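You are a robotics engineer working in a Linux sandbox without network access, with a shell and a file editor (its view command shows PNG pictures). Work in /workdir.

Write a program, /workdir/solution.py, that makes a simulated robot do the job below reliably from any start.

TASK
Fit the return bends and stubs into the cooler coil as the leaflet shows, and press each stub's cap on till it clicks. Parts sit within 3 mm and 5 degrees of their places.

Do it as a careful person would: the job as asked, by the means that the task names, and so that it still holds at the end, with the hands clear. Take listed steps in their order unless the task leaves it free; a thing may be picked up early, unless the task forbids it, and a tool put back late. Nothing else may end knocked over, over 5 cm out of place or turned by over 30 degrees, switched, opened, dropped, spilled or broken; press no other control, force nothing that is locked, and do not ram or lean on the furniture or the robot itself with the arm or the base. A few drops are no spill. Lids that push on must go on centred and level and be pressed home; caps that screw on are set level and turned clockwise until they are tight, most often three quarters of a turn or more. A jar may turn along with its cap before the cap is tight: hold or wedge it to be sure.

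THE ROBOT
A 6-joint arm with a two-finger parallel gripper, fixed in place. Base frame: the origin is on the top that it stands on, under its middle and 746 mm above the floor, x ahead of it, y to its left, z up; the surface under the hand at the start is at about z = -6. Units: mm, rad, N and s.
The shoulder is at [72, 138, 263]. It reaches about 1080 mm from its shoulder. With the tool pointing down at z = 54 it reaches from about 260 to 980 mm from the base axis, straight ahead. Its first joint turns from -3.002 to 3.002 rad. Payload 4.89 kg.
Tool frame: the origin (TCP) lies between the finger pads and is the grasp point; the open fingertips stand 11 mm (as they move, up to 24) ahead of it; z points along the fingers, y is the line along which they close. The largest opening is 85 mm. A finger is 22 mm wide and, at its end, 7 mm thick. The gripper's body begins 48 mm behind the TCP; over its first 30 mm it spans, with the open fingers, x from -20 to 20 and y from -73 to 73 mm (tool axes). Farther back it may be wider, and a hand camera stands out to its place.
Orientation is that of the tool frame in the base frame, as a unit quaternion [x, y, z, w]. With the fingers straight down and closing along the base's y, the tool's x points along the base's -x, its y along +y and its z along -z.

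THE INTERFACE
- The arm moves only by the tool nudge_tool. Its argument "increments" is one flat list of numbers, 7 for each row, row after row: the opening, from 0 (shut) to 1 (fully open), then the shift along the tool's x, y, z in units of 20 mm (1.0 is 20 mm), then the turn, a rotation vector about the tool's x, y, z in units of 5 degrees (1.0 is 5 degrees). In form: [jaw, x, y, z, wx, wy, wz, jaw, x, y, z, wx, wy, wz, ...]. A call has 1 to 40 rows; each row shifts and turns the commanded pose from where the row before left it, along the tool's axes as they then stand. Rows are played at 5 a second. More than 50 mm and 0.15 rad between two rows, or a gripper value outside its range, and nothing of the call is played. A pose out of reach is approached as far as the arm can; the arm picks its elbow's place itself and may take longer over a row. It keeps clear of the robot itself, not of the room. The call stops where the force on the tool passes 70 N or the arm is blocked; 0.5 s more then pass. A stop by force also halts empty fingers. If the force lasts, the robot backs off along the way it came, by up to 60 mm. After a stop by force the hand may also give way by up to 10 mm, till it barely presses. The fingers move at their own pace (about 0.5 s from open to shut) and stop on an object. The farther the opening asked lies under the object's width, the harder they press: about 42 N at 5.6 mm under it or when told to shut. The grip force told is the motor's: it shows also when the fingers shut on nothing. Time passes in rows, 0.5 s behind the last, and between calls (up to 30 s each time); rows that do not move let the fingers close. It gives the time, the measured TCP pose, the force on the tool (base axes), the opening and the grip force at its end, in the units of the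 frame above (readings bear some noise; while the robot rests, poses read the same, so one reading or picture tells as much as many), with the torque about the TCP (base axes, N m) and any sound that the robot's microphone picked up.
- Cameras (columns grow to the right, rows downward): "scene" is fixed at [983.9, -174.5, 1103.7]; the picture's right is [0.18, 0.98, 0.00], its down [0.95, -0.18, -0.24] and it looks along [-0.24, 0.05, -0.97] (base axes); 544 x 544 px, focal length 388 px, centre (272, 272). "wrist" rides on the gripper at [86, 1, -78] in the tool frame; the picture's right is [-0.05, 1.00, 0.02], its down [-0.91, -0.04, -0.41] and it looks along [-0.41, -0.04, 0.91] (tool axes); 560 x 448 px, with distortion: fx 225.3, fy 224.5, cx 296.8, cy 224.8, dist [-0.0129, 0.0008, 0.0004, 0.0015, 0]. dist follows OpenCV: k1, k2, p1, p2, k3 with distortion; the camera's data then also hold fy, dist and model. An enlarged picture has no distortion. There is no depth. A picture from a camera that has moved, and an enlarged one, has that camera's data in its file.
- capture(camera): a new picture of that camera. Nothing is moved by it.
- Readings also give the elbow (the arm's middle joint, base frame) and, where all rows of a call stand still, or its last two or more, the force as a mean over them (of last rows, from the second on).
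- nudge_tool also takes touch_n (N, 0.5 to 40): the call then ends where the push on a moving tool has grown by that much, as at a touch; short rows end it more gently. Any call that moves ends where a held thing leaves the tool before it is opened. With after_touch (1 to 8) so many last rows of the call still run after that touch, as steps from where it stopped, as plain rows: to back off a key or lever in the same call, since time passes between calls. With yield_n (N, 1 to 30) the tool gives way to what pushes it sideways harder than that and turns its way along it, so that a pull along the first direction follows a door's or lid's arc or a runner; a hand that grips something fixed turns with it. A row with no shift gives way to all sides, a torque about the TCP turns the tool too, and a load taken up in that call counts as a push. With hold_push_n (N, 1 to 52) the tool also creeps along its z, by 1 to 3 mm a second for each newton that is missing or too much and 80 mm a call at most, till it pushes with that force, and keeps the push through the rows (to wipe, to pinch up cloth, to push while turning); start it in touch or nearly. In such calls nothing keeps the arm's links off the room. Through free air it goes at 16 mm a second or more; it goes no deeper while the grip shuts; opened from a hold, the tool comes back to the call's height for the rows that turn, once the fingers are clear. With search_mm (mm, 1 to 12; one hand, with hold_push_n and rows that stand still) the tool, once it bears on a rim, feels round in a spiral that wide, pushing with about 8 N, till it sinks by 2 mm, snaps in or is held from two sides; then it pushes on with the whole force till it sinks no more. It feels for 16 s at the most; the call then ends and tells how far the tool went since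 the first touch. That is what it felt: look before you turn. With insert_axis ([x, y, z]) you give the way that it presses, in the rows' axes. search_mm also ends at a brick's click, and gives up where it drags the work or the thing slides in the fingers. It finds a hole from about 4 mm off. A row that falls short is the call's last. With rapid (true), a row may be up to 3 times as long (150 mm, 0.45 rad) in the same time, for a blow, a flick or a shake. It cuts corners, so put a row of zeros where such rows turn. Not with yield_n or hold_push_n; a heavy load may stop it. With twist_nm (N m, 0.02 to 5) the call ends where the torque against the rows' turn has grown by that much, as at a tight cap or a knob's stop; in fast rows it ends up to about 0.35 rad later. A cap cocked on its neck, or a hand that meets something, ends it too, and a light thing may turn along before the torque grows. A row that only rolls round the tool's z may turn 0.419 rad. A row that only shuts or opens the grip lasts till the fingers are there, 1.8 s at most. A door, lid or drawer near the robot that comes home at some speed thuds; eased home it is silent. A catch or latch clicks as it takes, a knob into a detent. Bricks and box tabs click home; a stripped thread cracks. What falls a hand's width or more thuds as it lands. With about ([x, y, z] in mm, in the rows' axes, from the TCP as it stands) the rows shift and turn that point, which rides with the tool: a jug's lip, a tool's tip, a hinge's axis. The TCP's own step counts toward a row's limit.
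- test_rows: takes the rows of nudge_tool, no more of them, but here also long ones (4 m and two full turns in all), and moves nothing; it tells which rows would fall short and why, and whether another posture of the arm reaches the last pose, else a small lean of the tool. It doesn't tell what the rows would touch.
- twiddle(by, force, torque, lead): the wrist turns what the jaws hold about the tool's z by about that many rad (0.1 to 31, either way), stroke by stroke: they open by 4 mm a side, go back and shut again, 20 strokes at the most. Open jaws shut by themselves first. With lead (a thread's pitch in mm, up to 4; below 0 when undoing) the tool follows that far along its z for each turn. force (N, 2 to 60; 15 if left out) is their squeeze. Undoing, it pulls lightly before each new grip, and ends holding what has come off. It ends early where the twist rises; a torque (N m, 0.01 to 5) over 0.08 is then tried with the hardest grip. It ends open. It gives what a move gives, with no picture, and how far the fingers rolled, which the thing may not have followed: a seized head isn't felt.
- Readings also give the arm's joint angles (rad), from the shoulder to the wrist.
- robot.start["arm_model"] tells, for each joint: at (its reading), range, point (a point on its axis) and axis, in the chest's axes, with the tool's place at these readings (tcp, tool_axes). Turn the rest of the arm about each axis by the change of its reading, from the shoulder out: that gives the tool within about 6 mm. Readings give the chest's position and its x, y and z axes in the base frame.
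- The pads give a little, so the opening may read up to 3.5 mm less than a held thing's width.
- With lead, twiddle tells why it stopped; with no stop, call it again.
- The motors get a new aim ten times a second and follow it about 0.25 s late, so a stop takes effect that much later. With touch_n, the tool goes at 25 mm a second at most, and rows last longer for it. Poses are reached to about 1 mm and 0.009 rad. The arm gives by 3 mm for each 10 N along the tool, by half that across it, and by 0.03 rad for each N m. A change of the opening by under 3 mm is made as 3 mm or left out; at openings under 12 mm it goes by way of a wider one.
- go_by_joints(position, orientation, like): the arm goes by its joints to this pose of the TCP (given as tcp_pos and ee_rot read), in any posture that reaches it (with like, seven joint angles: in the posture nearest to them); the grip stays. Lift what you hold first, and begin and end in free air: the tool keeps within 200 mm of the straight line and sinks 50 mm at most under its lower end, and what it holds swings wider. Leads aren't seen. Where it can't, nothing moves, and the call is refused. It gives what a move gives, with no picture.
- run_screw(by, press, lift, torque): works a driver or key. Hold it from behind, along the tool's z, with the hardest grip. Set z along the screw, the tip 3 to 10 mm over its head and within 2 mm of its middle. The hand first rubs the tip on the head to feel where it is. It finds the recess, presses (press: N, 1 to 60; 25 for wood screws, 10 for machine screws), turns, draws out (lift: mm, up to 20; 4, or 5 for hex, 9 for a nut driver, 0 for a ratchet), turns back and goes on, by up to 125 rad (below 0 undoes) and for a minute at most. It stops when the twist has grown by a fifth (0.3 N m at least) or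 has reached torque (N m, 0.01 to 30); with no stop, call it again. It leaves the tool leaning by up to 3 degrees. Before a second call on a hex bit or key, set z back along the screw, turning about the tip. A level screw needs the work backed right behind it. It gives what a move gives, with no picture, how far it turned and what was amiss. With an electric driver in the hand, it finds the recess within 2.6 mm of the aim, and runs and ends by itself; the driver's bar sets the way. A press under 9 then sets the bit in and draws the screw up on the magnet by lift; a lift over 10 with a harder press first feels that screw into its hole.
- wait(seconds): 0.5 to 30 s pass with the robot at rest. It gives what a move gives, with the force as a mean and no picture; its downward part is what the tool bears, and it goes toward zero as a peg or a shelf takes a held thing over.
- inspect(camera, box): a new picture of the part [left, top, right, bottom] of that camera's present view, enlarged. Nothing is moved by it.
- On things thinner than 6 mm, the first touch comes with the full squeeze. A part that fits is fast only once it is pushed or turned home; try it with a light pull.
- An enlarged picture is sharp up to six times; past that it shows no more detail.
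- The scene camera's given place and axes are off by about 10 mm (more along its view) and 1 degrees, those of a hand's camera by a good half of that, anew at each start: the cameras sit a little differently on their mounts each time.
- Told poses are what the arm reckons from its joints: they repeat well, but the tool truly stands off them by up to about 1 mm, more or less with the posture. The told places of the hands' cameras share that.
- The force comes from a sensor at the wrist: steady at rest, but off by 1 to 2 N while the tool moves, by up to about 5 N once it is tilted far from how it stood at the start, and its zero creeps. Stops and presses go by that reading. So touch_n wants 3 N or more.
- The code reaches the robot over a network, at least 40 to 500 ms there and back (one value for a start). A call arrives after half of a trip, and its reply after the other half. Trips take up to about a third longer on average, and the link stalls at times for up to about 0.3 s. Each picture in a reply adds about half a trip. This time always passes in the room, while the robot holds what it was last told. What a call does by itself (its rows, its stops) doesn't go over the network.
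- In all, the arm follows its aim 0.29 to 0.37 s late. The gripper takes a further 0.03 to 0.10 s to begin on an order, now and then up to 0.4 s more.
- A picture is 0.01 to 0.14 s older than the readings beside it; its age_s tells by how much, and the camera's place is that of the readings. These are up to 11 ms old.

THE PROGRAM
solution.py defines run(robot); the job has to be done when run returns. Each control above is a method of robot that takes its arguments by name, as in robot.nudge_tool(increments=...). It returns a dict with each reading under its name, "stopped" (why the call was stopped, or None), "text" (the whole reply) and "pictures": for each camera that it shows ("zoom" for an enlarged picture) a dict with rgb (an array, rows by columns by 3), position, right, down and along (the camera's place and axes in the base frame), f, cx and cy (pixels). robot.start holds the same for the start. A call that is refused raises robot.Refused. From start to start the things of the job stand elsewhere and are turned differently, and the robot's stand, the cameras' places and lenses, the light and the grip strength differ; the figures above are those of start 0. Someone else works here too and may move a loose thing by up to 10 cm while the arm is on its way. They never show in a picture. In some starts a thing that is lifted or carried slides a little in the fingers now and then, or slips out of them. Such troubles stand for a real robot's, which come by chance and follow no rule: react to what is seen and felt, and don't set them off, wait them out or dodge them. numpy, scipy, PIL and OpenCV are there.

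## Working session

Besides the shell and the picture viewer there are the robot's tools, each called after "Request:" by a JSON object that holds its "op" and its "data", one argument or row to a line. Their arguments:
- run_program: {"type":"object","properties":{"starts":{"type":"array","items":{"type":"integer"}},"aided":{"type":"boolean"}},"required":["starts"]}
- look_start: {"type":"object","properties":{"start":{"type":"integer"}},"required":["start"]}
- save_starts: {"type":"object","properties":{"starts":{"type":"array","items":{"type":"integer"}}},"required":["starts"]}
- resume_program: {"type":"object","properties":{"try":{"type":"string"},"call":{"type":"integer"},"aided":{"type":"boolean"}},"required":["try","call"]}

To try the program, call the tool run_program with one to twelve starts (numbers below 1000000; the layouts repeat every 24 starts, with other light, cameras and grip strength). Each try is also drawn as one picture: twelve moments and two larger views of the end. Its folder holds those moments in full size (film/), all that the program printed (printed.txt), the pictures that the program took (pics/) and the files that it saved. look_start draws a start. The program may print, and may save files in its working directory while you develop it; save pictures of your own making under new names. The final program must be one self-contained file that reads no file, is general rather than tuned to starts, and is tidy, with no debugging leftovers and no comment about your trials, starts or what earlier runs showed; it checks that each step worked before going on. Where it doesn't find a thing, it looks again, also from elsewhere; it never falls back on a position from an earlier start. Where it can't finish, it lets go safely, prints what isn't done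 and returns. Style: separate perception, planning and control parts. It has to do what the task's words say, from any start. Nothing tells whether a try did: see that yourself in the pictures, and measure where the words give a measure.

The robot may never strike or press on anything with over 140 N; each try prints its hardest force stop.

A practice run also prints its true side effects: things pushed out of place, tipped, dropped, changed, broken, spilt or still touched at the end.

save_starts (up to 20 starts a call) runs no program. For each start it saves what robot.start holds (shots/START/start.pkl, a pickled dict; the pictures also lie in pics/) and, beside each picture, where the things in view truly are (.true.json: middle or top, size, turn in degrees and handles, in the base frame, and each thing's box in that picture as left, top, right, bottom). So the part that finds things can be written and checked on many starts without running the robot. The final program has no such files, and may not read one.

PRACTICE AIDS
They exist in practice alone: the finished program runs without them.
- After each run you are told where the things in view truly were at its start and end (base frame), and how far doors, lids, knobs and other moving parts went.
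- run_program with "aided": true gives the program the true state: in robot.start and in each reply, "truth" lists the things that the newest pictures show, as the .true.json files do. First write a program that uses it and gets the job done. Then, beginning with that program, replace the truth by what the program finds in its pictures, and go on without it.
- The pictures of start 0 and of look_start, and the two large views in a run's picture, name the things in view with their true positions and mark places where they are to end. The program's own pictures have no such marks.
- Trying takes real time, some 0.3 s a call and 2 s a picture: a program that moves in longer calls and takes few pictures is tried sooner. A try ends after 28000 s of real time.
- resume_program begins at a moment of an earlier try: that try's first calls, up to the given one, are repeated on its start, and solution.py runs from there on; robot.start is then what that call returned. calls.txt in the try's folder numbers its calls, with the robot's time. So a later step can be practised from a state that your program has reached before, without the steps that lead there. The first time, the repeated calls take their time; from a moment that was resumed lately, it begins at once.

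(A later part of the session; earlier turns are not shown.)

```bash
cd /workdir && wc -l dev/src/*.py dev/*.py && cat dev/src/40_arm.py
```

```text
   302 dev/src/00_head.py
   358 dev/src/20_view.py
   351 dev/src/30_parts.py
   317 dev/src/40_arm.py
   231 dev/src/50_grasp.py
   134 dev/src/60_ctl.py
   568 dev/src/70_job.py
  2241 dev/_all.py
    60 dev/base.py
    62 dev/coil0.py
    55 dev/coil1.py
    55 dev/coil1b.py
    38 dev/collect.py
   195 dev/e1.py
    86 dev/e2.py
    27 dev/e3.py
   240 dev/e4.py
    95 dev/e5.py
    10 dev/ed.py
    28 dev/layouts.py
    58 dev/lib.py
    30 dev/rec.py
    13 dev/t1.py
    11 dev/t2.py
    26 dev/t_parts.py
    10 dev/t_plan.py
  5601 total
# ======================================================================================
# Planning
# ======================================================================================

FULL_OPENING = 85.0
TOOL_DOWN = np.diag([-1.0, 1.0, -1.0])
ROBOT_STAND = [Box(np.eye(4), (-135, -217, 0), (161, 137, 102)), Box(np.eye(4), (-127, -209, 0), (-53, -135, 1200))]


def fingertip(opening):
    """How far the fingertips stand ahead of the TCP; they swing on a 57 mm link."""
    return np.sqrt(57.0 ** 2 - (opening / 2 - 6.3) ** 2) - 33.0


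def gripper_boxes(opening, tool=np.eye(4)):
    """The two pads first, then the rest of the fingers and the gripper's body."""
    w, tip = opening / 2, fingertip(opening)
    fingers = [((-11, w, tip - 38), (11, w + 7, tip)),
               ((-8, w + 7, tip - 30), (8, w + 14, tip - 5)),
               ((-14, w + 3, tip - 42), (14, w + 21, tip - 30)),
               ((-19, w, -48), (19, min(w + 36, 73), tip - 42))]
    boxes = [Box(tool, np.multiply(low, (1, side, 1)), np.multiply(high, (1, side, 1)))
             for low, high in fingers for side in (1, -1)]
    return boxes + [Box(tool, (-20, -73, -78), (20, 73, -48))]


def hand_boxes(opening):
    """The gripper with its housing and the camera, in the tool frame."""
    return gripper_boxes(opening) + [Box(np.eye(4), (-52, -60, -145), (45, 60, -78)),
                                     Box(np.eye(4), (45, -30, -125), (112, 30, -64))]


class Kinematics:
    """The arm in its elbow-up posture. Joints: base, shoulder, elbow and the three of the wrist."""

    JOINTS = [0, 1, 3, 4, 5, 6]
    SPIN_MARGIN = 0.08
    LEAST_ELBOW, MOST_ELBOW = 0.12, 2.57
    NEAREST_WRIST = 175.0

    def __init__(self, start):
        model = start["arm_model"]
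        points = np.array(model["point"], float)
        self.range = np.array(model["range"])[self.JOINTS]
        self.shoulder = points[0] + start["chest position"]
        local = (points - points[0]) @ turn(2, model["at"][0])
        self.upper_side, self.fore_side, self.wrist_side = local[[1, 3, 5], 1]
        self.upper = norm((local[3] - local[1])[::2])
        self.fore = norm((local[4] - local[3])[::2])
        to_tcp = np.array(model["tcp"]) - points[5]
        self.wrist = -to_tcp @ model["axis"][5]
        self.tool = to_tcp @ model["axis"][6]
        self.span = np.sqrt(self.upper ** 2 + self.fore ** 2 + 2 * self.upper * self.fore * np.cos(self.LEAST_ELBOW))

    def _chain(self, q):
        base = turn(2, q[..., 0])
        side = base[..., 1]
        elbow = self.shoulder + (base @ turn(1, q[..., 1]))[..., 2] * self.upper
        wrist = elbow + (base @ turn(1, q[..., 1] + q[..., 2]))[..., 2] * self.fore
        pitched = base @ turn(1, q[..., 1] + q[..., 2] - q[..., 3])
        axes = pitched @ turn(0, np.pi / 2 - q[..., 4]) @ turn(2, -q[..., 5]) @ TOOL_DOWN
        knuckle = wrist + side * self.wrist_side + pitched[..., 0] * self.wrist
        return side, elbow, wrist, pitched[..., 0], knuckle, axes

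    def forward(self, q):
        *_, knuckle, axes = self._chain(q)
        return make_pose(axes, knuckle + axes[..., 2] * self.tool)

    def aim(self, place, direction, spin):
        """Joints that put the TCP at a place with the fingers along a direction, and whether they do.

        A place that is too far is drawn in toward the base at its own height.
        """
        knuckle = place - self.tool * direction - self.shoulder
        radius = np.maximum(norm(knuckle[..., :2]), self.wrist_side + 1)
        base = np.arctan2(knuckle[..., 1], knuckle[..., 0]) - np.arcsin(self.wrist_side / radius)
        d = np.einsum("...i,...ij->...j", direction, turn(2, base))
        pitch = np.arctan2(-d[..., 0], -d[..., 2])
        out = np.sqrt(radius ** 2 - self.wrist_side ** 2) - self.wrist * np.cos(pitch)
        up = np.clip(knuckle[..., 2] + self.wrist * np.sin(pitch), -self.span, self.span)
        fits = (np.hypot(out, up) <= self.span) & (out > self.NEAREST_WRIST) & (np.abs(d[..., 1]) < 0.82)
        out = np.minimum(out, np.sqrt(self.span ** 2 - up ** 2))
        cosine = (out ** 2 + up ** 2 - self.upper ** 2 - self.fore ** 2) / (2 * self.upper * self.fore)
        elbow = np.arccos(np.clip(cosine, -1, 1))
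        lift = np.arctan2(out, up) - np.arctan2(self.fore * np.sin(elbow), self.upper + self.fore * np.cos(elbow))
        q = np.stack([base, lift, elbow, lift + elbow - pitch, np.pi / 2 - np.arcsin(d[..., 1]), spin + 0 * base], -1)
        fits &= elbow < self.MOST_ELBOW
        return q, fits & np.all((q > self.range[:, 0] + 0.02) & (q < self.range[:, 1] - 0.02), -1)

    def solve(self, pose):
        q, fits = self.aim(pose[..., :3, 3], pose[..., :3, 2], 0.0)
        x = np.einsum("...i,...ij->...j", pose[..., :3, 0], self.forward(q)[..., :3, :3])
        q[..., 5] = np.arctan2(x[..., 1], x[..., 0])
        return q, fits & (np.abs(q[..., 5]) < self.range[5, 1] - self.SPIN_MARGIN)

    def links(self, q):
        """The links as capsules (end, end, radius), the shoulder and the upper arm first."""
        side, elbow, wrist, ahead, knuckle, axes = self._chain(q)
        root = self.shoulder + 0 * side
        return [(root, root + side * (self.upper_side + 8), 61.0),
                (root + side * self.upper_side, elbow + side * self.upper_side, 50.0),
                (elbow + side * 20, elbow + side * (self.upper_side + 15), 60.0),
                (elbow + side * self.fore_side, wrist + side * self.fore_side, 40.0),
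                (wrist - side * 20, wrist + side * self.wrist_side, 44.0),
                (knuckle - ahead * (self.wrist + 20), knuckle, 44.0),
                (knuckle - axes[..., 2] * 20, knuckle + axes[..., 2] * 100, 44.0)]


class Room:
    """What the robot has to keep clear of: the bench, boxes, and balls (x, y, z, radius).

    With a heading, the first joint has to stay near that angle.
    """

    def __init__(self, kinematics, bench, boxes=(), balls=(), heading=None):
        self.kinematics, self.bench, self.heading = kinematics, bench, heading
        self.boxes, self.balls = list(boxes), joined(balls)
        self.tree = cKDTree(self.balls[:, :3])
        self.spikes = joined([self.balls, *(make_balls(box.edge_points(12.0), 0) for box in self.boxes)])
        self.spike_tree = cKDTree(self.spikes[:, :3])

    def distance(self, points, bench=True, balls=True):
        d = points[..., 2] - self.bench if bench else np.full(points.shape[:-1], 1e3)
        for box in self.boxes:
            d = np.minimum(d, box.distance(points))
        if balls and len(self.balls):
            gap, index = self.tree.query(points, distance_upper_bound=120)
            d = np.minimum(d, gap - self.balls[index % len(self.balls), 3])
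        return d

    def arm_gap(self, q):
        """For each row of joints, the least gap between the links and the room or each other."""
        links = self.kinematics.links(q)
        gaps = [] if self.heading is None else [36 - 200 * np.abs(q[:, 0] - self.heading)]
        for index, (a, b, radius) in enumerate(links):
            count = int(norm(b[0] - a[0]) / 22) + 2
            gaps.append(self.distance(np.linspace(a, b, count), bench=index > 1, balls=index > 2).min(0) - radius)
        tool = self.kinematics.forward(q)
        column = (links[0][0] * [1, 1, 0], links[0][0], 78.0)
        outer = [(at(tool, (80, 0, -90)), 48.0), (at(tool, (0, 0, -70)), 75.0), (at(tool, (0, 0, 0)), 35.0)]
        outer += [(end, radius) for link in links[4:] for end, radius in ((link[0], link[2]), (link[1], link[2]))]
        for (a, b, radius), (middle, size) in itertools.product((column, links[0], links[1]), outer):
            share = np.clip(np.sum((middle - a) * (b - a), -1) / np.sum((b - a) ** 2, -1), 0, 1)
            gaps.append(norm(middle - a - share[:, None] * (b - a)) - radius - size)
        return np.min(gaps, 0)

    def hand_gap(self, tools, opening):
        """For each tool pose, the least gap between the hand and the things on the bench."""
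        gaps = np.full(len(tools), 60.0)
        for box in hand_boxes(opening):
            gaps = np.minimum(gaps, self.distance(to_base(tools, box.corners()), False, False).min(1))
            if len(self.spikes):
                poses = tools @ box.pose
                near = cKDTree(poses[:, :3, 3]).sparse_distance_matrix(
                    self.spike_tree, norm(box.half) + 36, output_type="ndarray")
                i, spikes = near["i"], self.spikes[near["j"]]
                local = np.einsum("ni,nij->nj", spikes[:, :3] - poses[i, :3, 3], poses[i, :3, :3])
                np.minimum.at(gaps, i, box_distance(local, box.half) - spikes[:, 3])
        return gaps

    def hand_height(self, tools, opening):
        """For each tool pose, how high the hand's lowest corner is over the bench."""
        corners = np.vstack([box.corners() for box in hand_boxes(opening)])
        return to_base(tools, corners)[..., 2].min(1) - self.bench

    def gap(self, q, opening, load=None):
        """The least gap of arm, hand and load (balls in the tool frame) for each row of joints."""
        tools = self.kinematics.forward(q)
        gaps = [self.arm_gap(q), self.hand_gap(tools, opening), self.hand_height(tools, opening)]
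        if load is not None:
            gaps.append((self.distance(to_base(tools, load[:, :3])) - load[:, 3]).min(1))
        return np.min(gaps, 0)


def joint_line(kinematics, first, last, step=12.0):
    """Joints along the TCP's straight way between two (place, direction, spin)."""
    count = max(norm(np.subtract(last[0], first[0])) / step, angle_between(first[1], last[1]) / 0.04,
                abs(last[2] - first[2]) / 0.04)
    places, directions, spins = (np.linspace(a, b, int(count) + 2) for a, b in zip(first, last))
    outward = places[:, :2] - kinematics.shoulder[:2]
    least = min(norm(outward[0]), norm(outward[-1]), 380.0)
    places[:, :2] += unit(outward) * np.maximum(least - norm(outward), 0)[:, None]
    return kinematics.aim(places, unit(directions), spins)[0]


class Trip:
    """A move between two rows of joints. Its ways keep a margin, which may shrink toward cramped ends."""

    def __init__(self, room, start, goal, opening, load=None):
        self.room, self.kinematics, self.opening, self.load = room, room.kinematics, opening, load
        ends = np.array([start, goal])
        self.ends = [(pose[:3, 3], pose[:3, 2], q[5]) for pose, q in zip(self.kinematics.forward(ends), ends)]
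        self.end_gaps = room.gap(ends, opening, load)

    def _joints(self, route):
        return np.vstack([joint_line(self.kinematics, u, v) for u, v in zip(route, route[1:])])

    def _margins(self, path, margin):
        places = self.kinematics.forward(path)[:, :3, 3]
        near_ends = [gap - 2 + 0.1 * norm(places - end[0]) for gap, end in zip(self.end_gaps, self.ends)]
        return np.minimum(margin, np.min(near_ends, 0))

    def _passable(self, gaps):
        return gaps.min() >= min(5.0, self.end_gaps.min() - 2)

    def plain_way(self):
        """Joints of the lowest clear way up, across and down, or None."""
        a, b = self.ends
        top = max(a[0][2], b[0][2])
        routes = [[a, b]] if norm(a[0] - b[0]) < 220 else []
        for height in [top] + [h for h in (110, 160, 210, 260, 320, 380, 450, 520) if h > top]:
            routes.append([a, ([*a[0][:2], height], *a[1:]), ([*b[0][:2], height], *b[1:]), b])
        best, best_slack = None, -np.inf
        for path in map(self._joints, routes):
            gaps = self.room.gap(path, self.opening, self.load)
            slack = (gaps - self._margins(path, 22.0)).min()
            if slack >= 0:
                return path
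            if slack > best_slack and self._passable(gaps):
                best, best_slack = path, slack
        return best

    def _attitudes(self, spots):
        """The tool's direction and spin over some spots, by how far along the trip they lie."""
        a, b = self.ends
        gone, left = norm(spots - a[0][:2]), norm(spots - b[0][:2])
        shares = ramp(gone / (gone + left + 1e-6), 0.1, 0.85)
        return unit(a[1] + np.outer(shares, b[1] - a[1])), a[2] + shares * (b[2] - a[2])

    def _lowest(self, spots):
        """The TCP's lowest clear height over some spots; inf where there is none."""
        directions, spins = self._attitudes(spots)
        heights, clear = np.full(len(spots), self.room.bench + 25), np.zeros(len(spots), bool)
        while len(left := np.flatnonzero(~clear & (heights < 330))):
            q, fits = self.kinematics.aim(np.column_stack([spots, heights])[left], directions[left], spins[left])
            lack = self._margins(q, 14.0) - self.room.gap(q, self.opening, self.load)
            clear[left] = fits & (lack <= 0)
            heights[left] += np.where(clear[left], 0, np.maximum(lack + 6, np.where(fits, 0, 40)))
        return np.where(clear, heights, np.inf)

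    def low_way(self, risk):
        """Joints of a way that hugs what lies under it and has the least sum of risk(places), or None."""
        a, b = self.ends
        ends = np.array([a[0][:2], b[0][:2]])
        spots = ends.mean(0) + level_grid(*[np.arange(-600, 601, 36)] * 2, 0).reshape(-1, 3)[:, :2]
        spots = np.vstack([ends, spots[norm(spots[:, None] - ends).sum(1) < norm(ends[0] - ends[1]) + 260]])
        heights = np.concatenate([[a[0][2], b[0][2]], self._lowest(spots[2:])])
        places = np.column_stack([spots, heights])[np.isfinite(heights)]
        i, j = cKDTree(places[:, :2]).query_pairs(55, output_type="ndarray").T
        risks = risk(places)
        graph = csr_matrix(((risks[i] + risks[j]) * norm(places[i] - places[j]), (i, j)), (len(places),) * 2)
        onward = dijkstra(graph, False, 1, return_predecessors=True)[1]
        if onward[0] < 0 or norm(ends[0] - ends[1]) < 60:
            return None
        chain = [0]
        while chain[-1] != 1:
            chain.append(onward[chain[-1]])
        spots = np.vstack([np.linspace(places[u, :2], places[v, :2], 4)[1:] for u, v in zip(chain, chain[1:])])
        spots = np.vstack([ends[0], ndimage.gaussian_filter1d(spots, 1.5, 0, mode="nearest"), ends[1]])
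        heights = self._lowest(spots)
        heights[[0, -1]] = a[0][2], b[0][2]
        if not np.isfinite(heights).all():
            return None
        heights = ndimage.minimum_filter1d(ndimage.maximum_filter1d(heights, 9), 7)
        path = self._joints([a, *zip(np.column_stack([spots, heights]), *self._attitudes(spots)), b])
        return path if self._passable(self.room.gap(path, self.opening, self.load)) else None


def fall_risk(coil, places):
    """How bad a fall from these places would be: the bench ends close before the coil, and the coil's top is cramped."""
    local = to_local(coil.pose, places)
    scatter = 30 + 0.6 * (places[:, 2] - coil.bench)
    return 0.06 + np.exp(-(local[:, 1] + 150) / scatter) + 0.15 * np.all(np.abs(local[:, :2]) < (140, 115), 1)


def tool_axes(direction, yaw):
    """Tool axes with the fingers along a direction, leant there from straight down at a yaw."""
    direction, yaw = np.broadcast_arrays(direction, np.asarray(yaw)[..., None])
    lean = unit(np.cross(-UP, direction)) * angle_between(-UP, direction)[..., None]
    return from_rotvec(lean.reshape(-1, 3)).reshape(lean.shape + (3,)) @ turn(2, yaw[..., 0]) @ TOOL_DOWN


def cone(leans, count):
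    """Directions that lean from straight down by the given angles, all round."""
    return np.vstack([circle(np.sin(lean), count if lean else 1) - np.cos(lean) * UP for lean in leans])


def plan_viewpoint(room, camera, joints, opening, target, radius, eyes, costs, spin=None):
    """Tool poses, the best first, from which the hand camera sees a ball about a target from one of some eyes.

    camera is the camera's place in the tool frame. The ball is kept in the part of the
    picture that the fingers leave free; upright poses near the present joints are preferred.
    """
    kinematics = room.kinematics
    slack = np.clip(0.5 - radius / norm(target - eyes).min(), 0, 0.25)
    bearings = unit([(np.tan(x - 0.13), np.tan(y), 1) for x in np.unique([-slack, slack])
                     for y in (-0.2 - slack, 0, 0.2 + slack)])
    facing = np.swapaxes(TOOL_DOWN @ tool_axes(bearings @ TOOL_DOWN, 0.0), -1, -2)
    yaws = np.arange(16) * np.pi / 8
    axes = tool_axes(unit(target - eyes)[:, None], yaws[None])[:, :, None] @ facing
    poses = make_pose(axes, eyes[:, None, None] - axes @ camera).reshape(-1, 4, 4)
    q, fits = kinematics.solve(poses)
    cost = np.repeat(costs, len(yaws) * len(bearings))
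    cost += angle_between(poses[:, :3, 2], -UP) + norm(poses[:, :3, 3] - kinematics.forward(joints)[:3, 3]) / 600
    cost += 0.3 * np.abs(q[:, 5] - joints[5]) if spin is None else 2.0 * np.abs(q[:, 5] - spin)
    fits &= (q[:, 2] > 0.4) & (poses[:, 2, 2] < -0.5)
    if room.heading is not None:
        fits &= np.abs(q[:, 0] - room.heading) < 0.08
    order = np.flatnonzero(fits)[np.argsort(cost[fits])]
    for first in range(0, len(order), 200):
        batch = order[first:first + 200]
        batch = batch[room.arm_gap(q[batch]) > 14]
        if len(batch):
            clear = np.minimum(room.hand_gap(poses[batch], opening), room.hand_height(poses[batch], opening)) > 24
            yield from poses[batch[clear][:2]]
```

```bash
cd /workdir && cat dev/src/60_ctl.py dev/src/70_job.py
```

```text
# ======================================================================================
# Control
# ======================================================================================


class Trouble(Exception):
    """A step did not work out."""


class Arm:
    """Moves the tool and takes pictures. Keeps the commanded pose, from which rows are counted."""

    STRIDE, LOADED_STRIDE, ROW_TURN, MAX_ROWS = 46.0, 25.0, 0.14, 40

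    def __init__(self, robot):
        self.robot = robot
        self.kinematics = Kinematics(robot.start)
        self._read(robot.start)
        self.aim = self.pose
        self.jaw = min(self.opening, FULL_OPENING)
        self.mounts = {"wrist": Mount(), "scene": Mount()}
        self.frames = {name: View(robot.start["pictures"][name], mount) for name, mount in self.mounts.items()}
        self.camera_on_tool = inverse(self.pose) @ self.frames["wrist"].told
        self.heard = []

    def _read(self, reply):
        self.pose = make_pose(Rotation.from_quat(reply["ee_rot"]).as_matrix(), reply["tcp_pos"])
        self.joints = np.array(reply["joint angles"], float)[Kinematics.JOINTS]
        self.opening, self.squeeze = float(reply["opening"]), float(reply["gripper_force"])
        self.force = np.array(reply.get("mean force", reply["contact_force"]), float)
        self.stopped = reply["stopped"] or next((line for line in reply["text"].splitlines() if "out of reach" in line), None)

    def play(self, poses, **options):
        """Moves the commanded pose through these poses, a row each; tells whether all were played."""
        for first in range(0, len(poses), self.MAX_ROWS):
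            batch = np.array([self.aim, *poses[first:first + self.MAX_ROWS]])
            steps = inverse(batch[:-1]) @ batch[1:]
            rows = np.column_stack([np.full(len(steps), self.jaw / FULL_OPENING), steps[:, :3, 3] / 20,
                                    to_rotvec(steps[:, :3, :3]) / np.radians(5)])
            reply = self.robot.nudge_tool(increments=rows.round(5).ravel().tolist(), **options)
            self._read(reply)
            self.heard += [line for line in reply["text"].splitlines() if line.startswith("heard")]
            if self.stopped:
                self.aim = self.pose
                return False
            self.aim = batch[-1]
        return True

    def follow(self, path, stride):
        """Plays a path of joints in rows of up to stride mm, shorter where it bends."""
        poses = self.kinematics.forward(path)
        poses = poses[np.append(norm(np.diff(path, axis=0)) > 1e-6, True)]
        kept, last = [], self.aim
        for i, pose in enumerate(poses[:-1]):
            step = inverse(last) @ poses[i + 1]
            heading = pose[:3, 3] - last[:3, 3]
            onward = poses[min(i + 2, len(poses) - 1), :3, 3] - pose[:3, 3]
            corner = min(norm(heading), norm(onward)) > 3 and angle_between(heading, onward) > 0.9
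            if corner or norm(step[:3, 3]) > stride or norm(to_rotvec(step[:3, :3])) > self.ROW_TURN:
                kept.append(pose)
                last = pose
        corners = [self.aim, *kept, poses[-1]]
        return self.play([pose for a, b in zip(corners, corners[1:]) for pose in self._between(a, b, stride)])

    def _between(self, start, goal, step):
        shift = goal[:3, 3] - start[:3, 3]
        rotvec = to_rotvec(start[:3, :3].T @ goal[:3, :3])
        count = int(max(norm(shift) / step, norm(rotvec) / self.ROW_TURN)) + 1
        shares = np.arange(1, count + 1)[:, None] / count
        return make_pose(start[:3, :3] @ from_rotvec(shares * rotvec), start[:3, 3] + shares * shift)

    def line(self, goal, step=25.0, rest=0, **options):
        """Moves the commanded pose straight to a goal, by step mm a row."""
        return self.play([*self._between(self.aim, goal, step), *[goal] * rest], **options)

    def shift(self, shift, step=10.0, **options):
        return self.line(shifted(self.aim, shift), step, **options)

    def back_off(self, distance):
        return self.line(backed(self.aim, distance), 10.0)

    def settle(self, goal, tolerance=0.3):
        """Trims the commanded pose till the measured one is at a goal close by."""
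        for _ in range(5):
            shift = goal[:3, 3] - self.pose[:3, 3]
            rotvec = to_rotvec(goal[:3, :3] @ self.pose[:3, :3].T)
            if norm(shift * [1, 1, 0.5]) + 30 * norm(rotvec) < tolerance:
                break
            if not self.line(make_pose(from_rotvec(0.8 * rotvec) @ self.aim[:3, :3], self.aim[:3, 3] + 0.8 * shift)):
                raise Trouble(f"the arm stopped ({self.stopped})")

    def holds(self):
        return self.squeeze > 3 and self.opening > 7

    def clicked(self):
        return any("snap" in sound or "click" in sound for sound in self.heard)

    def grip(self, opening):
        self.jaw = opening
        self.play([self.aim] * 2)

    def feel_down(self, force):
        """Pushes straight down, feeling round for a hole, till the tool sinks no more."""
        self.play([self.aim] * 5, hold_push_n=force, search_mm=5, insert_axis=(-UP @ self.aim[:3, :3]).round(4).tolist())
        self.aim = self.pose

    def travel(self, room, goal, load=None, risk=None):
        """Goes to a pose in free air by a way that keeps clear of the room; with a load, by a low way of little risk."""
        joints, fits = self.kinematics.solve(goal)
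        trip = Trip(room, self.joints, joints, max(self.opening, self.jaw), load)
        path = trip.low_way(risk) if fits and risk else None
        if path is None and fits:
            if risk: DBG("no low way")
            path = trip.plain_way()
        if path is None:
            raise Trouble("there is no clear way for the arm")
        if not self.follow(path, self.STRIDE if load is None else self.LOADED_STRIDE):
            raise Trouble(f"the arm stopped on its way ({self.stopped})")

    def look(self, target, radius, camera="wrist"):
        """An enlarged view of a ball about a target."""
        frame = copy.copy(self.frames[camera])
        if camera == "wrist":
            frame.told = self.pose @ self.camera_on_tool
        sight = tool_axes(unit(target - frame.eye), 0.0)
        pixels = frame.project(target + circle(radius, 16) @ sight.T)
        low = np.clip(pixels.min(0), 0, frame.size - 40)
        return self.enlarge(camera, [*low, *np.clip(pixels.max(0), low + 40, frame.size)])

    def enlarge(self, camera, box):
        reply = self.robot.inspect(camera=camera, box=[int(round(edge)) for edge in box])
        return View(reply["pictures"]["zoom"], self.mounts[camera], gripper_boxes(self.opening, self.pose))


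class Lookout:
    """Takes the cameras where they are needed and keeps the scene up to date."""

    USUAL_RIM = 89.0
    EASEL_HEIGHT = 310.0
    EASEL_PLACES = (((0, 260, 0), (190, 110), 0.36), ((30, 875, np.pi), (230, 150), 0.66))
    CALIBRATION = ((260, 0.0, 0.0, 1.6), (170, 0.35, 1.6, 0.8), (260, 0.6, 0.0, 0.0),
                   (170, 0.0, 0.0, -0.8), (260, 0.6, -1.6, -1.2), (200, 0.45, 3.1, -1.8))

    def __init__(self, arm):
        self.arm = arm
        self.scene = None
        self.heading = arm.joints[0]
        self.sightings = []

    def room(self):
        """Till the easels are known, the arm stays above their height and does not swing its shoulder."""
        if self.heading is None:
            return self.scene.room()
        return Room(self.arm.kinematics, self.EASEL_HEIGHT, ROBOT_STAND, heading=self.heading)

    def raised_joints(self, heading):
        return np.array([heading, -0.15, 1.5, 1.35, np.pi / 2, 0.0])

    def withdraw(self):
        """Draws the hand up and in, without a swing of the first joint."""
        arm = self.arm
        arm.travel(self.room(), arm.kinematics.forward(self.raised_joints(arm.joints[0])))

    def view(self, target, radius, distance, fault=None, spin=None):
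        """A view of a ball from a side that has not been used for it; fault(eye) tells what speaks against an eye."""
        arm, room = self.arm, self.room()
        if self.heading is None:
            ranges, sights = distance * 1.35 ** np.arange(4), cone(np.radians([0, 14, 27, 38, 50]), 12)
        else:
            ranges, sights = distance * 1.2 ** np.arange(7), cone(np.radians([0, 14, 26, 36, 44, 51, 57]), 20)
        eyes = (target - ranges[ranges < 1000, None, None] * sights).reshape(-1, 3)
        sights = unit(target - eyes)
        costs = 2.5 * np.log(norm(eyes - target) / distance) + [fault(eye) if fault else 0 for eye in eyes]
        used = [sight for place, sight in self.sightings if norm(place - target) < 15]
        for age, sight in enumerate(reversed(used[-4:] if spin is None else [])):
            costs += 4 * 0.5 ** age * ramp(angle_between(sights, sight), 0.85, 0)
        poses = plan_viewpoint(room, arm.camera_on_tool[:3, 3], arm.joints, arm.jaw, target, radius, eyes, costs, spin)
        for pose in itertools.islice(poses, 8):
            with contextlib.suppress(Trouble):
                arm.travel(room, pose)
                arm.play([arm.aim])
                view = arm.look(target, radius)
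                self.sightings.append((target, unit(target - view.eye)))
                return view
        raise Trouble("the camera can't be brought to look at a place")

    def scene_views(self):
        for x, y in ((122, 122), (0, 0), (244, 0), (0, 244), (244, 244)):
            yield self.arm.enlarge("scene", [x, y, x + 300, y + 300])

    def spot_coil(self):
        """Finds the coil roughly: with the scene camera, else with the hand camera from several places."""
        self.withdraw()
        places = (turn(2, a) @ [620, 0, self.USUAL_RIM] for a in (0, -0.6, 0.6, -1.2, 1.2))
        best = 0.4, None
        for view in itertools.chain(self.scene_views(), (self.view(place, 300, 560) for place in places)):
            best = max(best, find_coil(view, self.USUAL_RIM), key=lambda found: found[0])
            if best[0] > 0.65:
                break
        if best[1] is None:
            raise Trouble("the coil is not to be seen")
        self.scene = Scene(self.arm.kinematics, best[1])

    def spot_easels(self):
        """Finds the easels that stand behind the coil, from high up, with a first calibration of the camera."""
        scene = self.scene
        with contextlib.suppress(Trouble):
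            self.calibrate(2.0)
        for (x, y, yaw), reach, swing in self.EASEL_PLACES:
            width = scene.easels[0].width if scene.easels else Leaflet.USUAL_WIDTH
            guess = Leaflet(*scene.on_bench(x, y), scene.coil.values[3] + yaw, width)
            easel = self.locate_easel(guess, reach, swing, bool(scene.easels))
            if easel:
                scene.easels.append(easel)
            elif not scene.easels:
                raise Trouble("the leaflet is not to be seen")
        self.heading = None

    def locate_easel(self, guess, reach, swing, sized=True):
        line_maps = []
        for count in range(1, 6):
            line_maps.append(LineMap(self.view(at(guess.pose, (0, 100, 110)), 260 + reach[0] / 2, 560)))
            if count >= 3:
                support, easel = find_easel(line_maps, guess, reach, swing, sized)
                DBG("easel", support, easel.values[[0, 1, 3]])
                if support > 0.42:
                    return easel
        return None

    def calibrate(self, distance=1.0):
        """Measures the coil and the hand camera's mount together, from views with the hand turned all ways."""
        scene, mount = self.scene, self.arm.mounts["wrist"]
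        for _ in range(3):
            views = [self.view(scene.coil.pose[:3, 3], 200, 420, self.hiding(scene.coil.sockets))]
            quality, coil = find_coil(views[0], scene.coil.values[2])
            if quality < 0.4:
                continue
            middle = coil.pose[:3, 3]
            outward = np.arctan2(*(middle - self.arm.kinematics.shoulder)[1::-1])
            for length, lean, side, spin in self.CALIBRATION:
                sight = turn(2, outward + side) @ [np.sin(lean), 0, -np.cos(lean)]
                views.append(self.view(middle, 135, length * distance, lambda eye: 3 * angle_between(middle - eye, sight), spin))
            coil, error, misfit = fit_coil_and_mount(views, coil)
            if distance == 1 or misfit > 0.6: DBG("calibrated", coil.values, error, misfit)
            if misfit < 0.6 * distance:
                mount.set(error)
                mount.cast = colour_cast(views[0], coil)
                scene.coil, scene.kit = coil, Kit(coil.scale)
                return
        raise Trouble("the coil's sockets can't be measured")

    def hiding(self, points):
        """How much speaks against an eye for seeing some points: things in between, or too steep a look."""
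        boxes = self.scene.clutter().boxes
        points = points[np.min([box.distance(points) for box in boxes], 0) > 0]

        def fault(eye):
            if not len(points):
                return 0.0
            hidden = np.min([box.entry(eye, points) for box in boxes], 0) < 1
            return 6 * hidden.mean() + 1.5 * abs(angle_between(eye - points.mean(0), UP) - 0.45)

        return fault

    def read_leaflet(self):
        """Reads the plan till two views agree; gives its links and whether the long stub goes in at IN."""
        scene, readings = self.scene, {}
        for _ in range(6):
            easel = scene.easels[0]
            target, facing = easel.on_sheet(np.array([[0.1, 0.17, 0]]))[0], easel.sheet[:3, 2]
            view = self.view(target, 190, 380, lambda eye: 3 * angle_between(eye - target, facing))
            found = find_leaflet(view, easel.pose[:3, 3] * [1, 1, 0] + scene.coil.bench * UP, 330)
            if found:
                scene.easels[0], links = found
                readings.setdefault(links, []).append(view)
                if len(readings[links]) == 2:
                    return links, long_stub_at_inlet(readings[links], scene.easels[0])
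        raise Trouble("the leaflet can't be read")

    def area_views(self, middle, count):
        span = np.linspace(-120, 120, 7)
        fault = self.hiding(middle + level_grid(span, span, 15).reshape(-1, 3) @ self.scene.coil.pose[:3, :3].T)
        views = []
        for _ in range(count):
            try:
                views.append(self.view(middle + 25 * UP, 200, 390, fault))
            except Trouble as trouble:
                DBG("no view", middle, trouble)
                break
        return views

    def survey(self):
        """Looks over the whole bench for loose parts."""
        scene = self.scene
        middles = [scene.on_bench(x, y) for x, y in ((-390, -65), (-390, 185), (-130, 185), (-130, -65),
                                                     (130, -65), (130, 185), (390, 185), (390, -65))]
        views = [view for middle in middles for view in self.area_views(middle, 2)]
        scene.update_parts(views, scene.on_bench(0, 0), np.inf)
        DBG("survey", DBG_parts(scene))
< truncated lines 300-392 >
...   for opening in (30.0, 15.0, 0.0):
                arm.grip(opening)
            DBG("easel gripped", arm.opening, arm.force)
            arm.shift(EASEL_LIFT * UP, 4.0)
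            DBG("easel lifted", arm.opening, arm.force)
            way = easel_way(easel, goal, int(goal.offset_from(easel) / 12) + 2)
            carried = arm.play([change @ arm.aim for change in way])
            arm.shift(-EASEL_LIFT * UP, 3.0, touch_n=15)
            DBG("easel set", arm.opening, arm.force, arm.pose[2, 3] - grip[2, 3])
        finally:
            arm.grip(EASEL_OPENING)
            arm.back_off(APPROACH + 15)
        scene.easels[index] = goal
        reach, swing = ((40, 40), 0.12) if carried else ((250, 200), 0.8)
        with contextlib.suppress(Trouble):
            scene.easels[index] = self.lookout.locate_easel(goal, reach, swing) or goal

    def put_easels_back(self):
        scene = self.scene
        while self.homes:
            index, home = self.homes[-1]
            for _ in range(3):
                grip = plan_easel_grip(scene, scene.easels[index], home)
                if grip is None:
                    raise Trouble("an easel can't be put back")
                self.carry_easel(index, home, grip)
                if scene.easels[index].offset_from(home) < 25:
                    break
            self.homes.pop()

    # ------------------------------------------------------------ one part

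    def confirm(self, part, fit):
        """The part's pose by fit(view, clutter) in one more picture from where the hand is, if that shows it."""
        view = self.arm.look(part.middle, 30 + part.shape.height / 2)
        clutter = self.scene.clutter(part)
        count = outline_match([view], part, clutter)[1, 0]
        if count < 12:
            DBG("confirm: unseen")
            return part
        seen = fit(view, clutter)
        if seen.offset_from(part) > 2 or seen.match < 0.7: DBG("confirm", seen.match, count, (inverse(self.arm.pose) @ seen.pose - inverse(self.arm.pose) @ part.pose)[:3, 3])
        if seen.match < 0.5 * count / (count + 6):
            raise Trouble(f"the {part.shape.name} is not where it was")
        return seen

    def confirm_loose(self, part):
        """Also notes how far off the part looks from here, so that this is not taken for a slide later."""
        seen = self.confirm(part, lambda view, clutter: fit_part([view], part, clutter, (1.0, 0.3, 1.0), 0.01, self.arm.pose))
        self.sight_error = inverse(part.pose) @ seen.pose

    def pick(self, part, plan):
        arm, scene = self.arm, self.scene
        arm.jaw = 2 * part.shape.radius + JAW_PLAY
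        arm.travel(scene.room(), backed(plan.pick, APPROACH))
        arm.settle(backed(plan.pick, APPROACH), 0.8)
        self.confirm_loose(part)
        if not arm.shift(APPROACH * plan.pick[:3, 2], 5.0, touch_n=6) and norm(arm.pose[:3, 3] - plan.pick[:3, 3]) > 2:
            raise Trouble(f"the fingers met something beside the {part.shape.name}")
        arm.settle(plan.pick, 0.6)
        self.confirm_loose(part)
        arm.grip(2 * part.shape.radius - self.SQUEEZE)
        if not arm.holds() or arm.opening > 2 * part.shape.radius + 3.5:
            raise Trouble(f"the fingers did not close on the {part.shape.name}")
        scene.parts.remove(part)
        self.held = Part(part.shape, inverse(arm.pose) @ part.pose)
        arm.shift(LIFT * UP, 6.0, rest=1)
        self.check_hold()

    def check_hold(self):
        """Makes sure that the part is still in the fingers, and sees whether it has turned or slid."""
        arm, shape = self.arm, self.held.shape
        if not arm.holds():
            raise Trouble(f"the {shape.name} slipped out of the fingers")
        shares = (0.25, 0.5, 0.75, 1) if shape.span and abs(self.held.pose[1, 1]) < np.cos(0.04) else ()
        guesses = [Part(shape, arm.pose @ squared_up(shape, self.held.pose, share) @ self.sight_error) for share in (0, *shares)]
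        seen = self.confirm(guesses[0], lambda view, clutter: fit_held_part(view, guesses, clutter, arm.pose))
        self.held = Part(shape, inverse(arm.pose) @ seen.pose @ inverse(self.sight_error))

    def carry_over(self, goal, height):
        """Brings the held part to a height over a goal; gives the tool pose that puts it at the goal."""
        arm, scene = self.arm, self.scene
        arm.travel(scene.room(), shifted(goal @ inverse(self.held.pose), height * UP), self.held.balls(),
                   lambda places: fall_risk(scene.coil, places))
        arm.play([arm.aim])
        self.check_hold()
        return goal @ inverse(self.held.pose)

    def release(self):
        arm, opening = self.arm, 2 * self.held.shape.radius + JAW_PLAY
        arm.grip(opening)
        self.held = None
        arm.back_off(APPROACH)

    def set_down(self):
        """Stands the held part on a bare place of the bench, else lowers it where it is."""
        arm, scene, shape = self.arm, self.scene, self.held.shape
        goal = plan_placing(scene.room(), self.held, *plan_rest_poses(scene, Part(shape, arm.pose @ self.held.pose)))
        if goal is None:
            arm.shift(-(arm.pose[2, 3] - scene.coil.bench) * UP, 3.0, touch_n=4)
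        else:
            place = self.carry_over(goal, LIFT)
            arm.line(shifted(place, 6 * UP), 8.0)
            arm.settle(shifted(place, 6 * UP), 0.8)
            arm.shift(-10 * UP, 0.8, touch_n=3)
        scene.parts.append(Part(shape, arm.pose @ self.held.pose))
        DBG("set down", goal is not None, scene.parts[-1].middle)
        self.release()

    def insert(self, goal):
        """Lowers the held part into its seat, feeling round for the mouth where it bears on the rim."""
        arm = self.arm
        depth = Coil.SEAT_DEPTH * self.scene.coil.scale
        self.carry_over(goal, LIFT + 6)
        arm.heard.clear()
        for force in (10, 14, 22):
            place = goal @ inverse(self.held.pose)
            above = shifted(place, (depth + 7) * UP)
            arm.line(above, 6.0)
            arm.settle(above, 0.5)
            arm.shift(-(depth + 13) * UP, 1.5, touch_n=4)
            if arm.holds() and arm.pose[2, 3] - place[2, 3] > 3:
                DBG("feel", arm.pose[2, 3] - place[2, 3])
                arm.grip(0.0)
                arm.feel_down(force)
                DBG(" felt", arm.pose[:3, 3] - place[:3, 3])
            if not arm.holds() or arm.pose[2, 3] - place[2, 3] < 0.45 * depth:
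                return self.release()
            arm.shift((depth + 6) * UP, 6.0, rest=1)
            self.check_hold()
        raise Trouble(f"the {self.held.shape.name} does not go in")

    def press(self, part, force):
        """Presses on a part's top with the shut fingertips, till it clicks or the force is reached."""
        arm, scene = self.arm, self.scene
        directions = cone(np.radians([0, 6, 12]), 8)
        axes = tool_axes(directions[:, None], np.arange(16)[None] * np.pi / 8).reshape(-1, 3, 3)
        tools = backed(make_pose(axes, part.top), fingertip(0.0))
        costs = crampedness(scene.room(part), tools, 0.0) + 5 * angle_between(axes[..., 2], -UP)
        costs += 0.05 * np.abs(arm.kinematics.solve(tools)[0][:, 5] - arm.joints[5])
        if not np.isfinite(costs.min()):
            raise Trouble(f"the {part.shape.name} can't be pressed")
        tool = tools[costs.argmin()]
        arm.jaw = 0.0
        arm.travel(scene.room(), shifted(tool, 20 * UP))
        arm.settle(shifted(tool, 20 * UP), 0.6)
        resting = arm.force[2]
        arm.shift(-30 * UP, 2.0, touch_n=5)
        first = arm.pose[2, 3]
        for _ in range(14):
            if arm.clicked() or arm.force[2] - resting > force:
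                break
            arm.shift(-2 * UP, 1.0)
        DBG("pressed", first - tool[2, 3], arm.pose[:3, 3] - tool[:3, 3], arm.force, arm.heard)
        arm.line(shifted(tool, 30 * UP), 6.0)
        return arm.clicked()

    def click_cap(self, seat):
        """Presses a cap that sits on its stub till it clicks."""
        scene = self.scene
        for force in (48, 58):
            if self.arm.clicked() or self.press(scene.seated[seat], force):
                return
        scene.parts.append(scene.seated.pop(seat))
        raise Trouble(f"the {seat.shape.name} did not click")

    def check_seat(self, seat):
        """Looks at a part that was put in its seat, presses it home where needed, and notes how it sits."""
        scene = self.scene
        for _ in range(2):
            scene.seated[seat] = seat
            part = scene.seated[seat] = self.lookout.examine(seat, 0.03)[0]
            if part.match > self.GOOD_MATCH and part.offset_from(seat) < (4.5 if seat.shape.is_cap else 2.5):
                return
            if part.match < self.GOOD_MATCH or part.offset_from(seat) > 10:
                break
            self.press(part, 45)
        del scene.seated[seat]
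        scene.parts.append(part)
        raise Trouble(f"the {seat.shape.name} does not sit right")

    def plan_move(self, part, goals):
        """A way to one of the goals, else to a place on the bench; gives the transfer and whether it is direct, or None."""
        scene = self.scene
        for room in (scene.room(part), scene.room(part, scene.ground)):
            direct = plan_transfer(room, part, goals) if len(goals) else None
            staged = None if direct and direct.cost < 1.3 else plan_transfer(room, part, *plan_rest_poses(scene, part))
            DBG("plan", part.shape.name, part.middle.astype(int), *[p and "%.1f/%d" % (p.cost, np.degrees(angle_between(p.pick[:3, 2], -UP))) for p in (direct, staged)])
            if direct and not (staged and staged.cost < direct.cost + 0.3):
                return direct, True
            if staged:
                return staged, False
        return None

    def free_part(self, part):
        """Clears the way to a part that can't be taken: moves an easel, or sets a neighbour aside."""
        scene = self.scene
        plan = plan_transfer(scene.room(part, *scene.easels), part, part.pose[None])
        if plan and self.make_room(scene.kinematics.solve(np.array([plan.pick, backed(plan.pick, APPROACH)]))[0]):
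            return
        for other in sorted(scene.parts, key=lambda p: norm(p.middle - part.middle))[1:]:
            if norm(other.middle - part.middle) < 110 and self.plan_move(other, []):
                return self.move_part(other, [])
        raise Trouble(f"the {part.shape.name} is out of reach")

    def move_part(self, known, seats):
        """Takes a loose part to one of some seats, or a stage of the way there."""
        scene, lookout = self.scene, self.lookout
        part, wide = lookout.examine(known, 0.05 if known.shape.is_cap else 0.3)
        scene.parts.remove(known)
        if part.match < self.GOOD_MATCH:
            raise Trouble(f"the {part.shape.name} is not where it was")
        scene.parts.append(part)
        scene.update_ground(wide)
        missed = scene.missed_parts(wide)
        if missed:
            return lookout.rescan(missed[0].middle)
        goals = np.reshape([equal_poses(part.shape, seat.pose) for seat in seats], (-1, 4, 4))
        move = self.plan_move(part, goals)
        if move is None:
            return self.free_part(part)
        plan, direct = move
        self.pick(part, plan)
        goal = plan_placing(scene.room(), self.held, goals) if direct else None
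        if goal is None:
            return self.set_down()
        self.insert(goal)
        seat = min(seats, key=Part(part.shape, goal).offset_from)
        self.check_seat(seat)
        if seat.shape.is_cap:
            self.click_cap(seat)

    # ------------------------------------------------------------ the whole job

    def next_part(self, seats):
        """The loose part to take next: a sure one that has given no trouble, the farthest first."""
        def rank(part):
            troubles = sum(norm(place - part.middle) < 25 for place in self.setbacks)
            return troubles + 4 * max(0.75 - part.match, 0) - norm(part.middle[:2]) / 2000

        return min((p for p in self.scene.parts if any(p.shape is seat.shape for seat in seats)), key=rank, default=None)

    def free_hand(self):
        """Sets down what the fingers hold, opens them and backs away."""
        arm = self.arm
        if self.held and arm.holds():
            return self.set_down()
        self.held = None
        arm.grip(min(max(arm.jaw, arm.opening + JAW_PLAY if arm.jaw == 0 else 0), FULL_OPENING))
        if arm.pose[2, 3] < 200:
            arm.back_off(APPROACH)

    def do_step(self, seats):
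        scene, surveys = self.scene, 0
        for _ in range(4 * len(seats) + 8):
            empty = [seat for seat in seats if seat not in scene.seated]
            part = self.next_part(empty)
            if not empty or (part is None and surveys == 2):
                return
            if part is None:
                surveys += 1
                self.lookout.survey()
                continue
            try:
                self.move_part(part, [seat for seat in empty if seat.shape is part.shape])
            except Trouble as trouble:
                print(f"Looking again: {trouble}.")
                place = self.arm.pose[:3, 3] if self.held else part.middle
                self.setbacks.append(part.middle)
                self.free_hand()
                self.lookout.rescan(place)

    def recheck(self):
        """Looks over the fitted parts once more; those that have left their seats count as loose again."""
        scene = self.scene
        top = scene.coil.pose[:3, 3] + 25 * UP
        views = [self.lookout.view(top, 170, 330, self.lookout.hiding(scene.coil.sockets)) for _ in range(3)]
        for seat, part in list(scene.seated.items()):
            if scene.shown_share(views, part) < 0.5:
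                DBG("recheck", seat.shape.name, scene.shown_share(views, part))
                with contextlib.suppress(Trouble):
                    self.check_seat(seat)

    def fit_parts(self):
        self.prepare()
        *tubes, caps = self.steps
        seated = self.scene.seated
        for _ in range(2):
            for seats in tubes:
                self.do_step(seats)
            self.do_step([cap for stub, cap in zip(tubes[-1], caps) if stub in seated])
            count = len(seated)
            self.recheck()
            if len(seated) == count:
                break

    def run(self):
        for stage in (self.fit_parts, self.free_hand, self.put_easels_back, self.lookout.withdraw):
            try:
                stage()
            except Trouble as trouble:
                print(f"Given up: {trouble}.")
        left = [seat.shape.name for seats in self.steps for seat in seats if seat not in self.scene.seated]
        if left or not self.steps:
            print("Not fitted:", ", ".join(left) or "all parts")
        else:
            print("All parts are fitted.")


def run(robot):
    Fitter(robot).run()
```

```bash
cd /workdir && sed -n 160,262p dev/src/70_job.py
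```

```text
        scene = self.scene
        middles = [scene.on_bench(x, y) for x, y in ((-390, -65), (-390, 185), (-130, 185), (-130, -65),
                                                     (130, -65), (130, 185), (390, 185), (390, -65))]
        views = [view for middle in middles for view in self.area_views(middle, 2)]
        scene.update_parts(views, scene.on_bench(0, 0), np.inf)
        DBG("survey", DBG_parts(scene))

    def rescan(self, place):
        """Looks again at the bench round a place."""
        middle = np.array([*place[:2], self.scene.coil.bench])
        views = self.area_views(middle, 3)
        if views:
            self.scene.update_parts(views, middle, 220)
        DBG("rescan", place.astype(int), DBG_parts(self.scene))

    def examine(self, part, tilt):
        """Measures a part's pose from close by; gives the fitted part, and wide views from the same places."""
        scene = self.scene
        clutter = scene.clutter(part)
        full = 2 * len(part.shape.line) + 32

        def fault(eye):
            points, normals = outline(part, eye)
            beside = points + 1.5 * normals
            clear = ~clutter.confuses(eye, beside) & (np.min([box.entry(eye, beside) for box in clutter.boxes], 0) > 1)
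            return 4 * (1 - clear.sum() / full) + 1.5 * abs(angle_between(eye - part.middle, UP) - 0.6)

        close, wide = [], []
        for _ in range(3):
            close.append(self.view(part.middle, 62, 220, fault))
            wide.append(self.arm.look(part.middle, 170))
            if len(close) >= 2:
                fitted = fit_part(close, part, clutter, tilt=tilt)
                if fitted.match > 0.8 or fitted.match < 0.35:
                    break
        if fitted.match < 0.8 or fitted.offset_from(part) > 2: DBG("examined", part.shape.name, fitted.middle, fitted.match, "tilt", np.degrees(fitted.tilt), "moved", fitted.offset_from(part))
        return fitted, wide


class Fitter:
    """Does the job: clears the way, fits the parts step by step, checks them and tidies up."""

    GOOD_MATCH = 0.65
    SQUEEZE = 3.0

    def __init__(self, robot):
        self.arm = Arm(robot)
        self.lookout = Lookout(self.arm)
        self.steps = []
        self.held = None
        self.sight_error = np.eye(4)
        self.homes = []
        self.postures = np.zeros((0, 6))
        self.setbacks = []

    @property
    def scene(self):
        return self.lookout.scene

    def prepare(self):
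        lookout = self.lookout
        lookout.spot_coil()
        lookout.spot_easels()
        corners = np.array([self.scene.on_bench(x, y) for x in (-480, 0, 480) for y in (-120, 150)])
        headings = self.arm.kinematics.aim(corners, np.tile(-UP, (len(corners), 1)), 0.0)[0][:, 0]
        headings = [*headings[norm(corners - self.arm.kinematics.shoulder * [1, 1, 0]) > 280], self.arm.joints[0]]
        self.make_room(np.array([lookout.raised_joints(h) for h in np.linspace(min(headings), max(headings), 24)]))
        lookout.calibrate()
        self.steps = plan_seats(self.scene.coil, self.scene.kit, *lookout.read_leaflet())
        lookout.survey()

    # ------------------------------------------------------------ easels

    def make_room(self, postures):
        """Moves aside the easels that the arm would touch in these postures; tells whether any was moved."""
        scene, moved = self.scene, False
        self.postures = np.vstack([self.postures, postures])
        for index, easel in reversed(list(enumerate(scene.easels))):
            if Room(scene.kinematics, -np.inf, easel.boxes()).gap(postures, 30.0).min() > 6:
                continue
            views = [v for x in (-300, 300) for v in self.lookout.area_views(at(easel.pose, (x, 130, 0)), 2)]
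            scene.update_ground(views + self.lookout.area_views(at(easel.pose, (0, 300, 0)), 2))
            shift = plan_easel_shift(scene, easel, self.postures)
            DBG("shift easel", index, easel.values, shift and shift[0].values)
            if shift:
                self.homes.append((index, easel))
                self.carry_easel(index, *shift)
                moved = True
        return moved

    def carry_easel(self, index, goal, grip):
        arm, scene = self.arm, self.scene
        easel = scene.easels[index]
        arm.jaw = EASEL_OPENING
        arm.travel(scene.room(), backed(grip, APPROACH + 15))
        try:
            if not arm.line(grip, 5.0, touch_n=5):
                raise Trouble("the hand met the easel too early")
            for opening in (30.0, 15.0, 0.0):
                arm.grip(opening)
            DBG("easel gripped", arm.opening, arm.force)
            arm.shift(EASEL_LIFT * UP, 4.0)
            DBG("easel lifted", arm.opening, arm.force)
```

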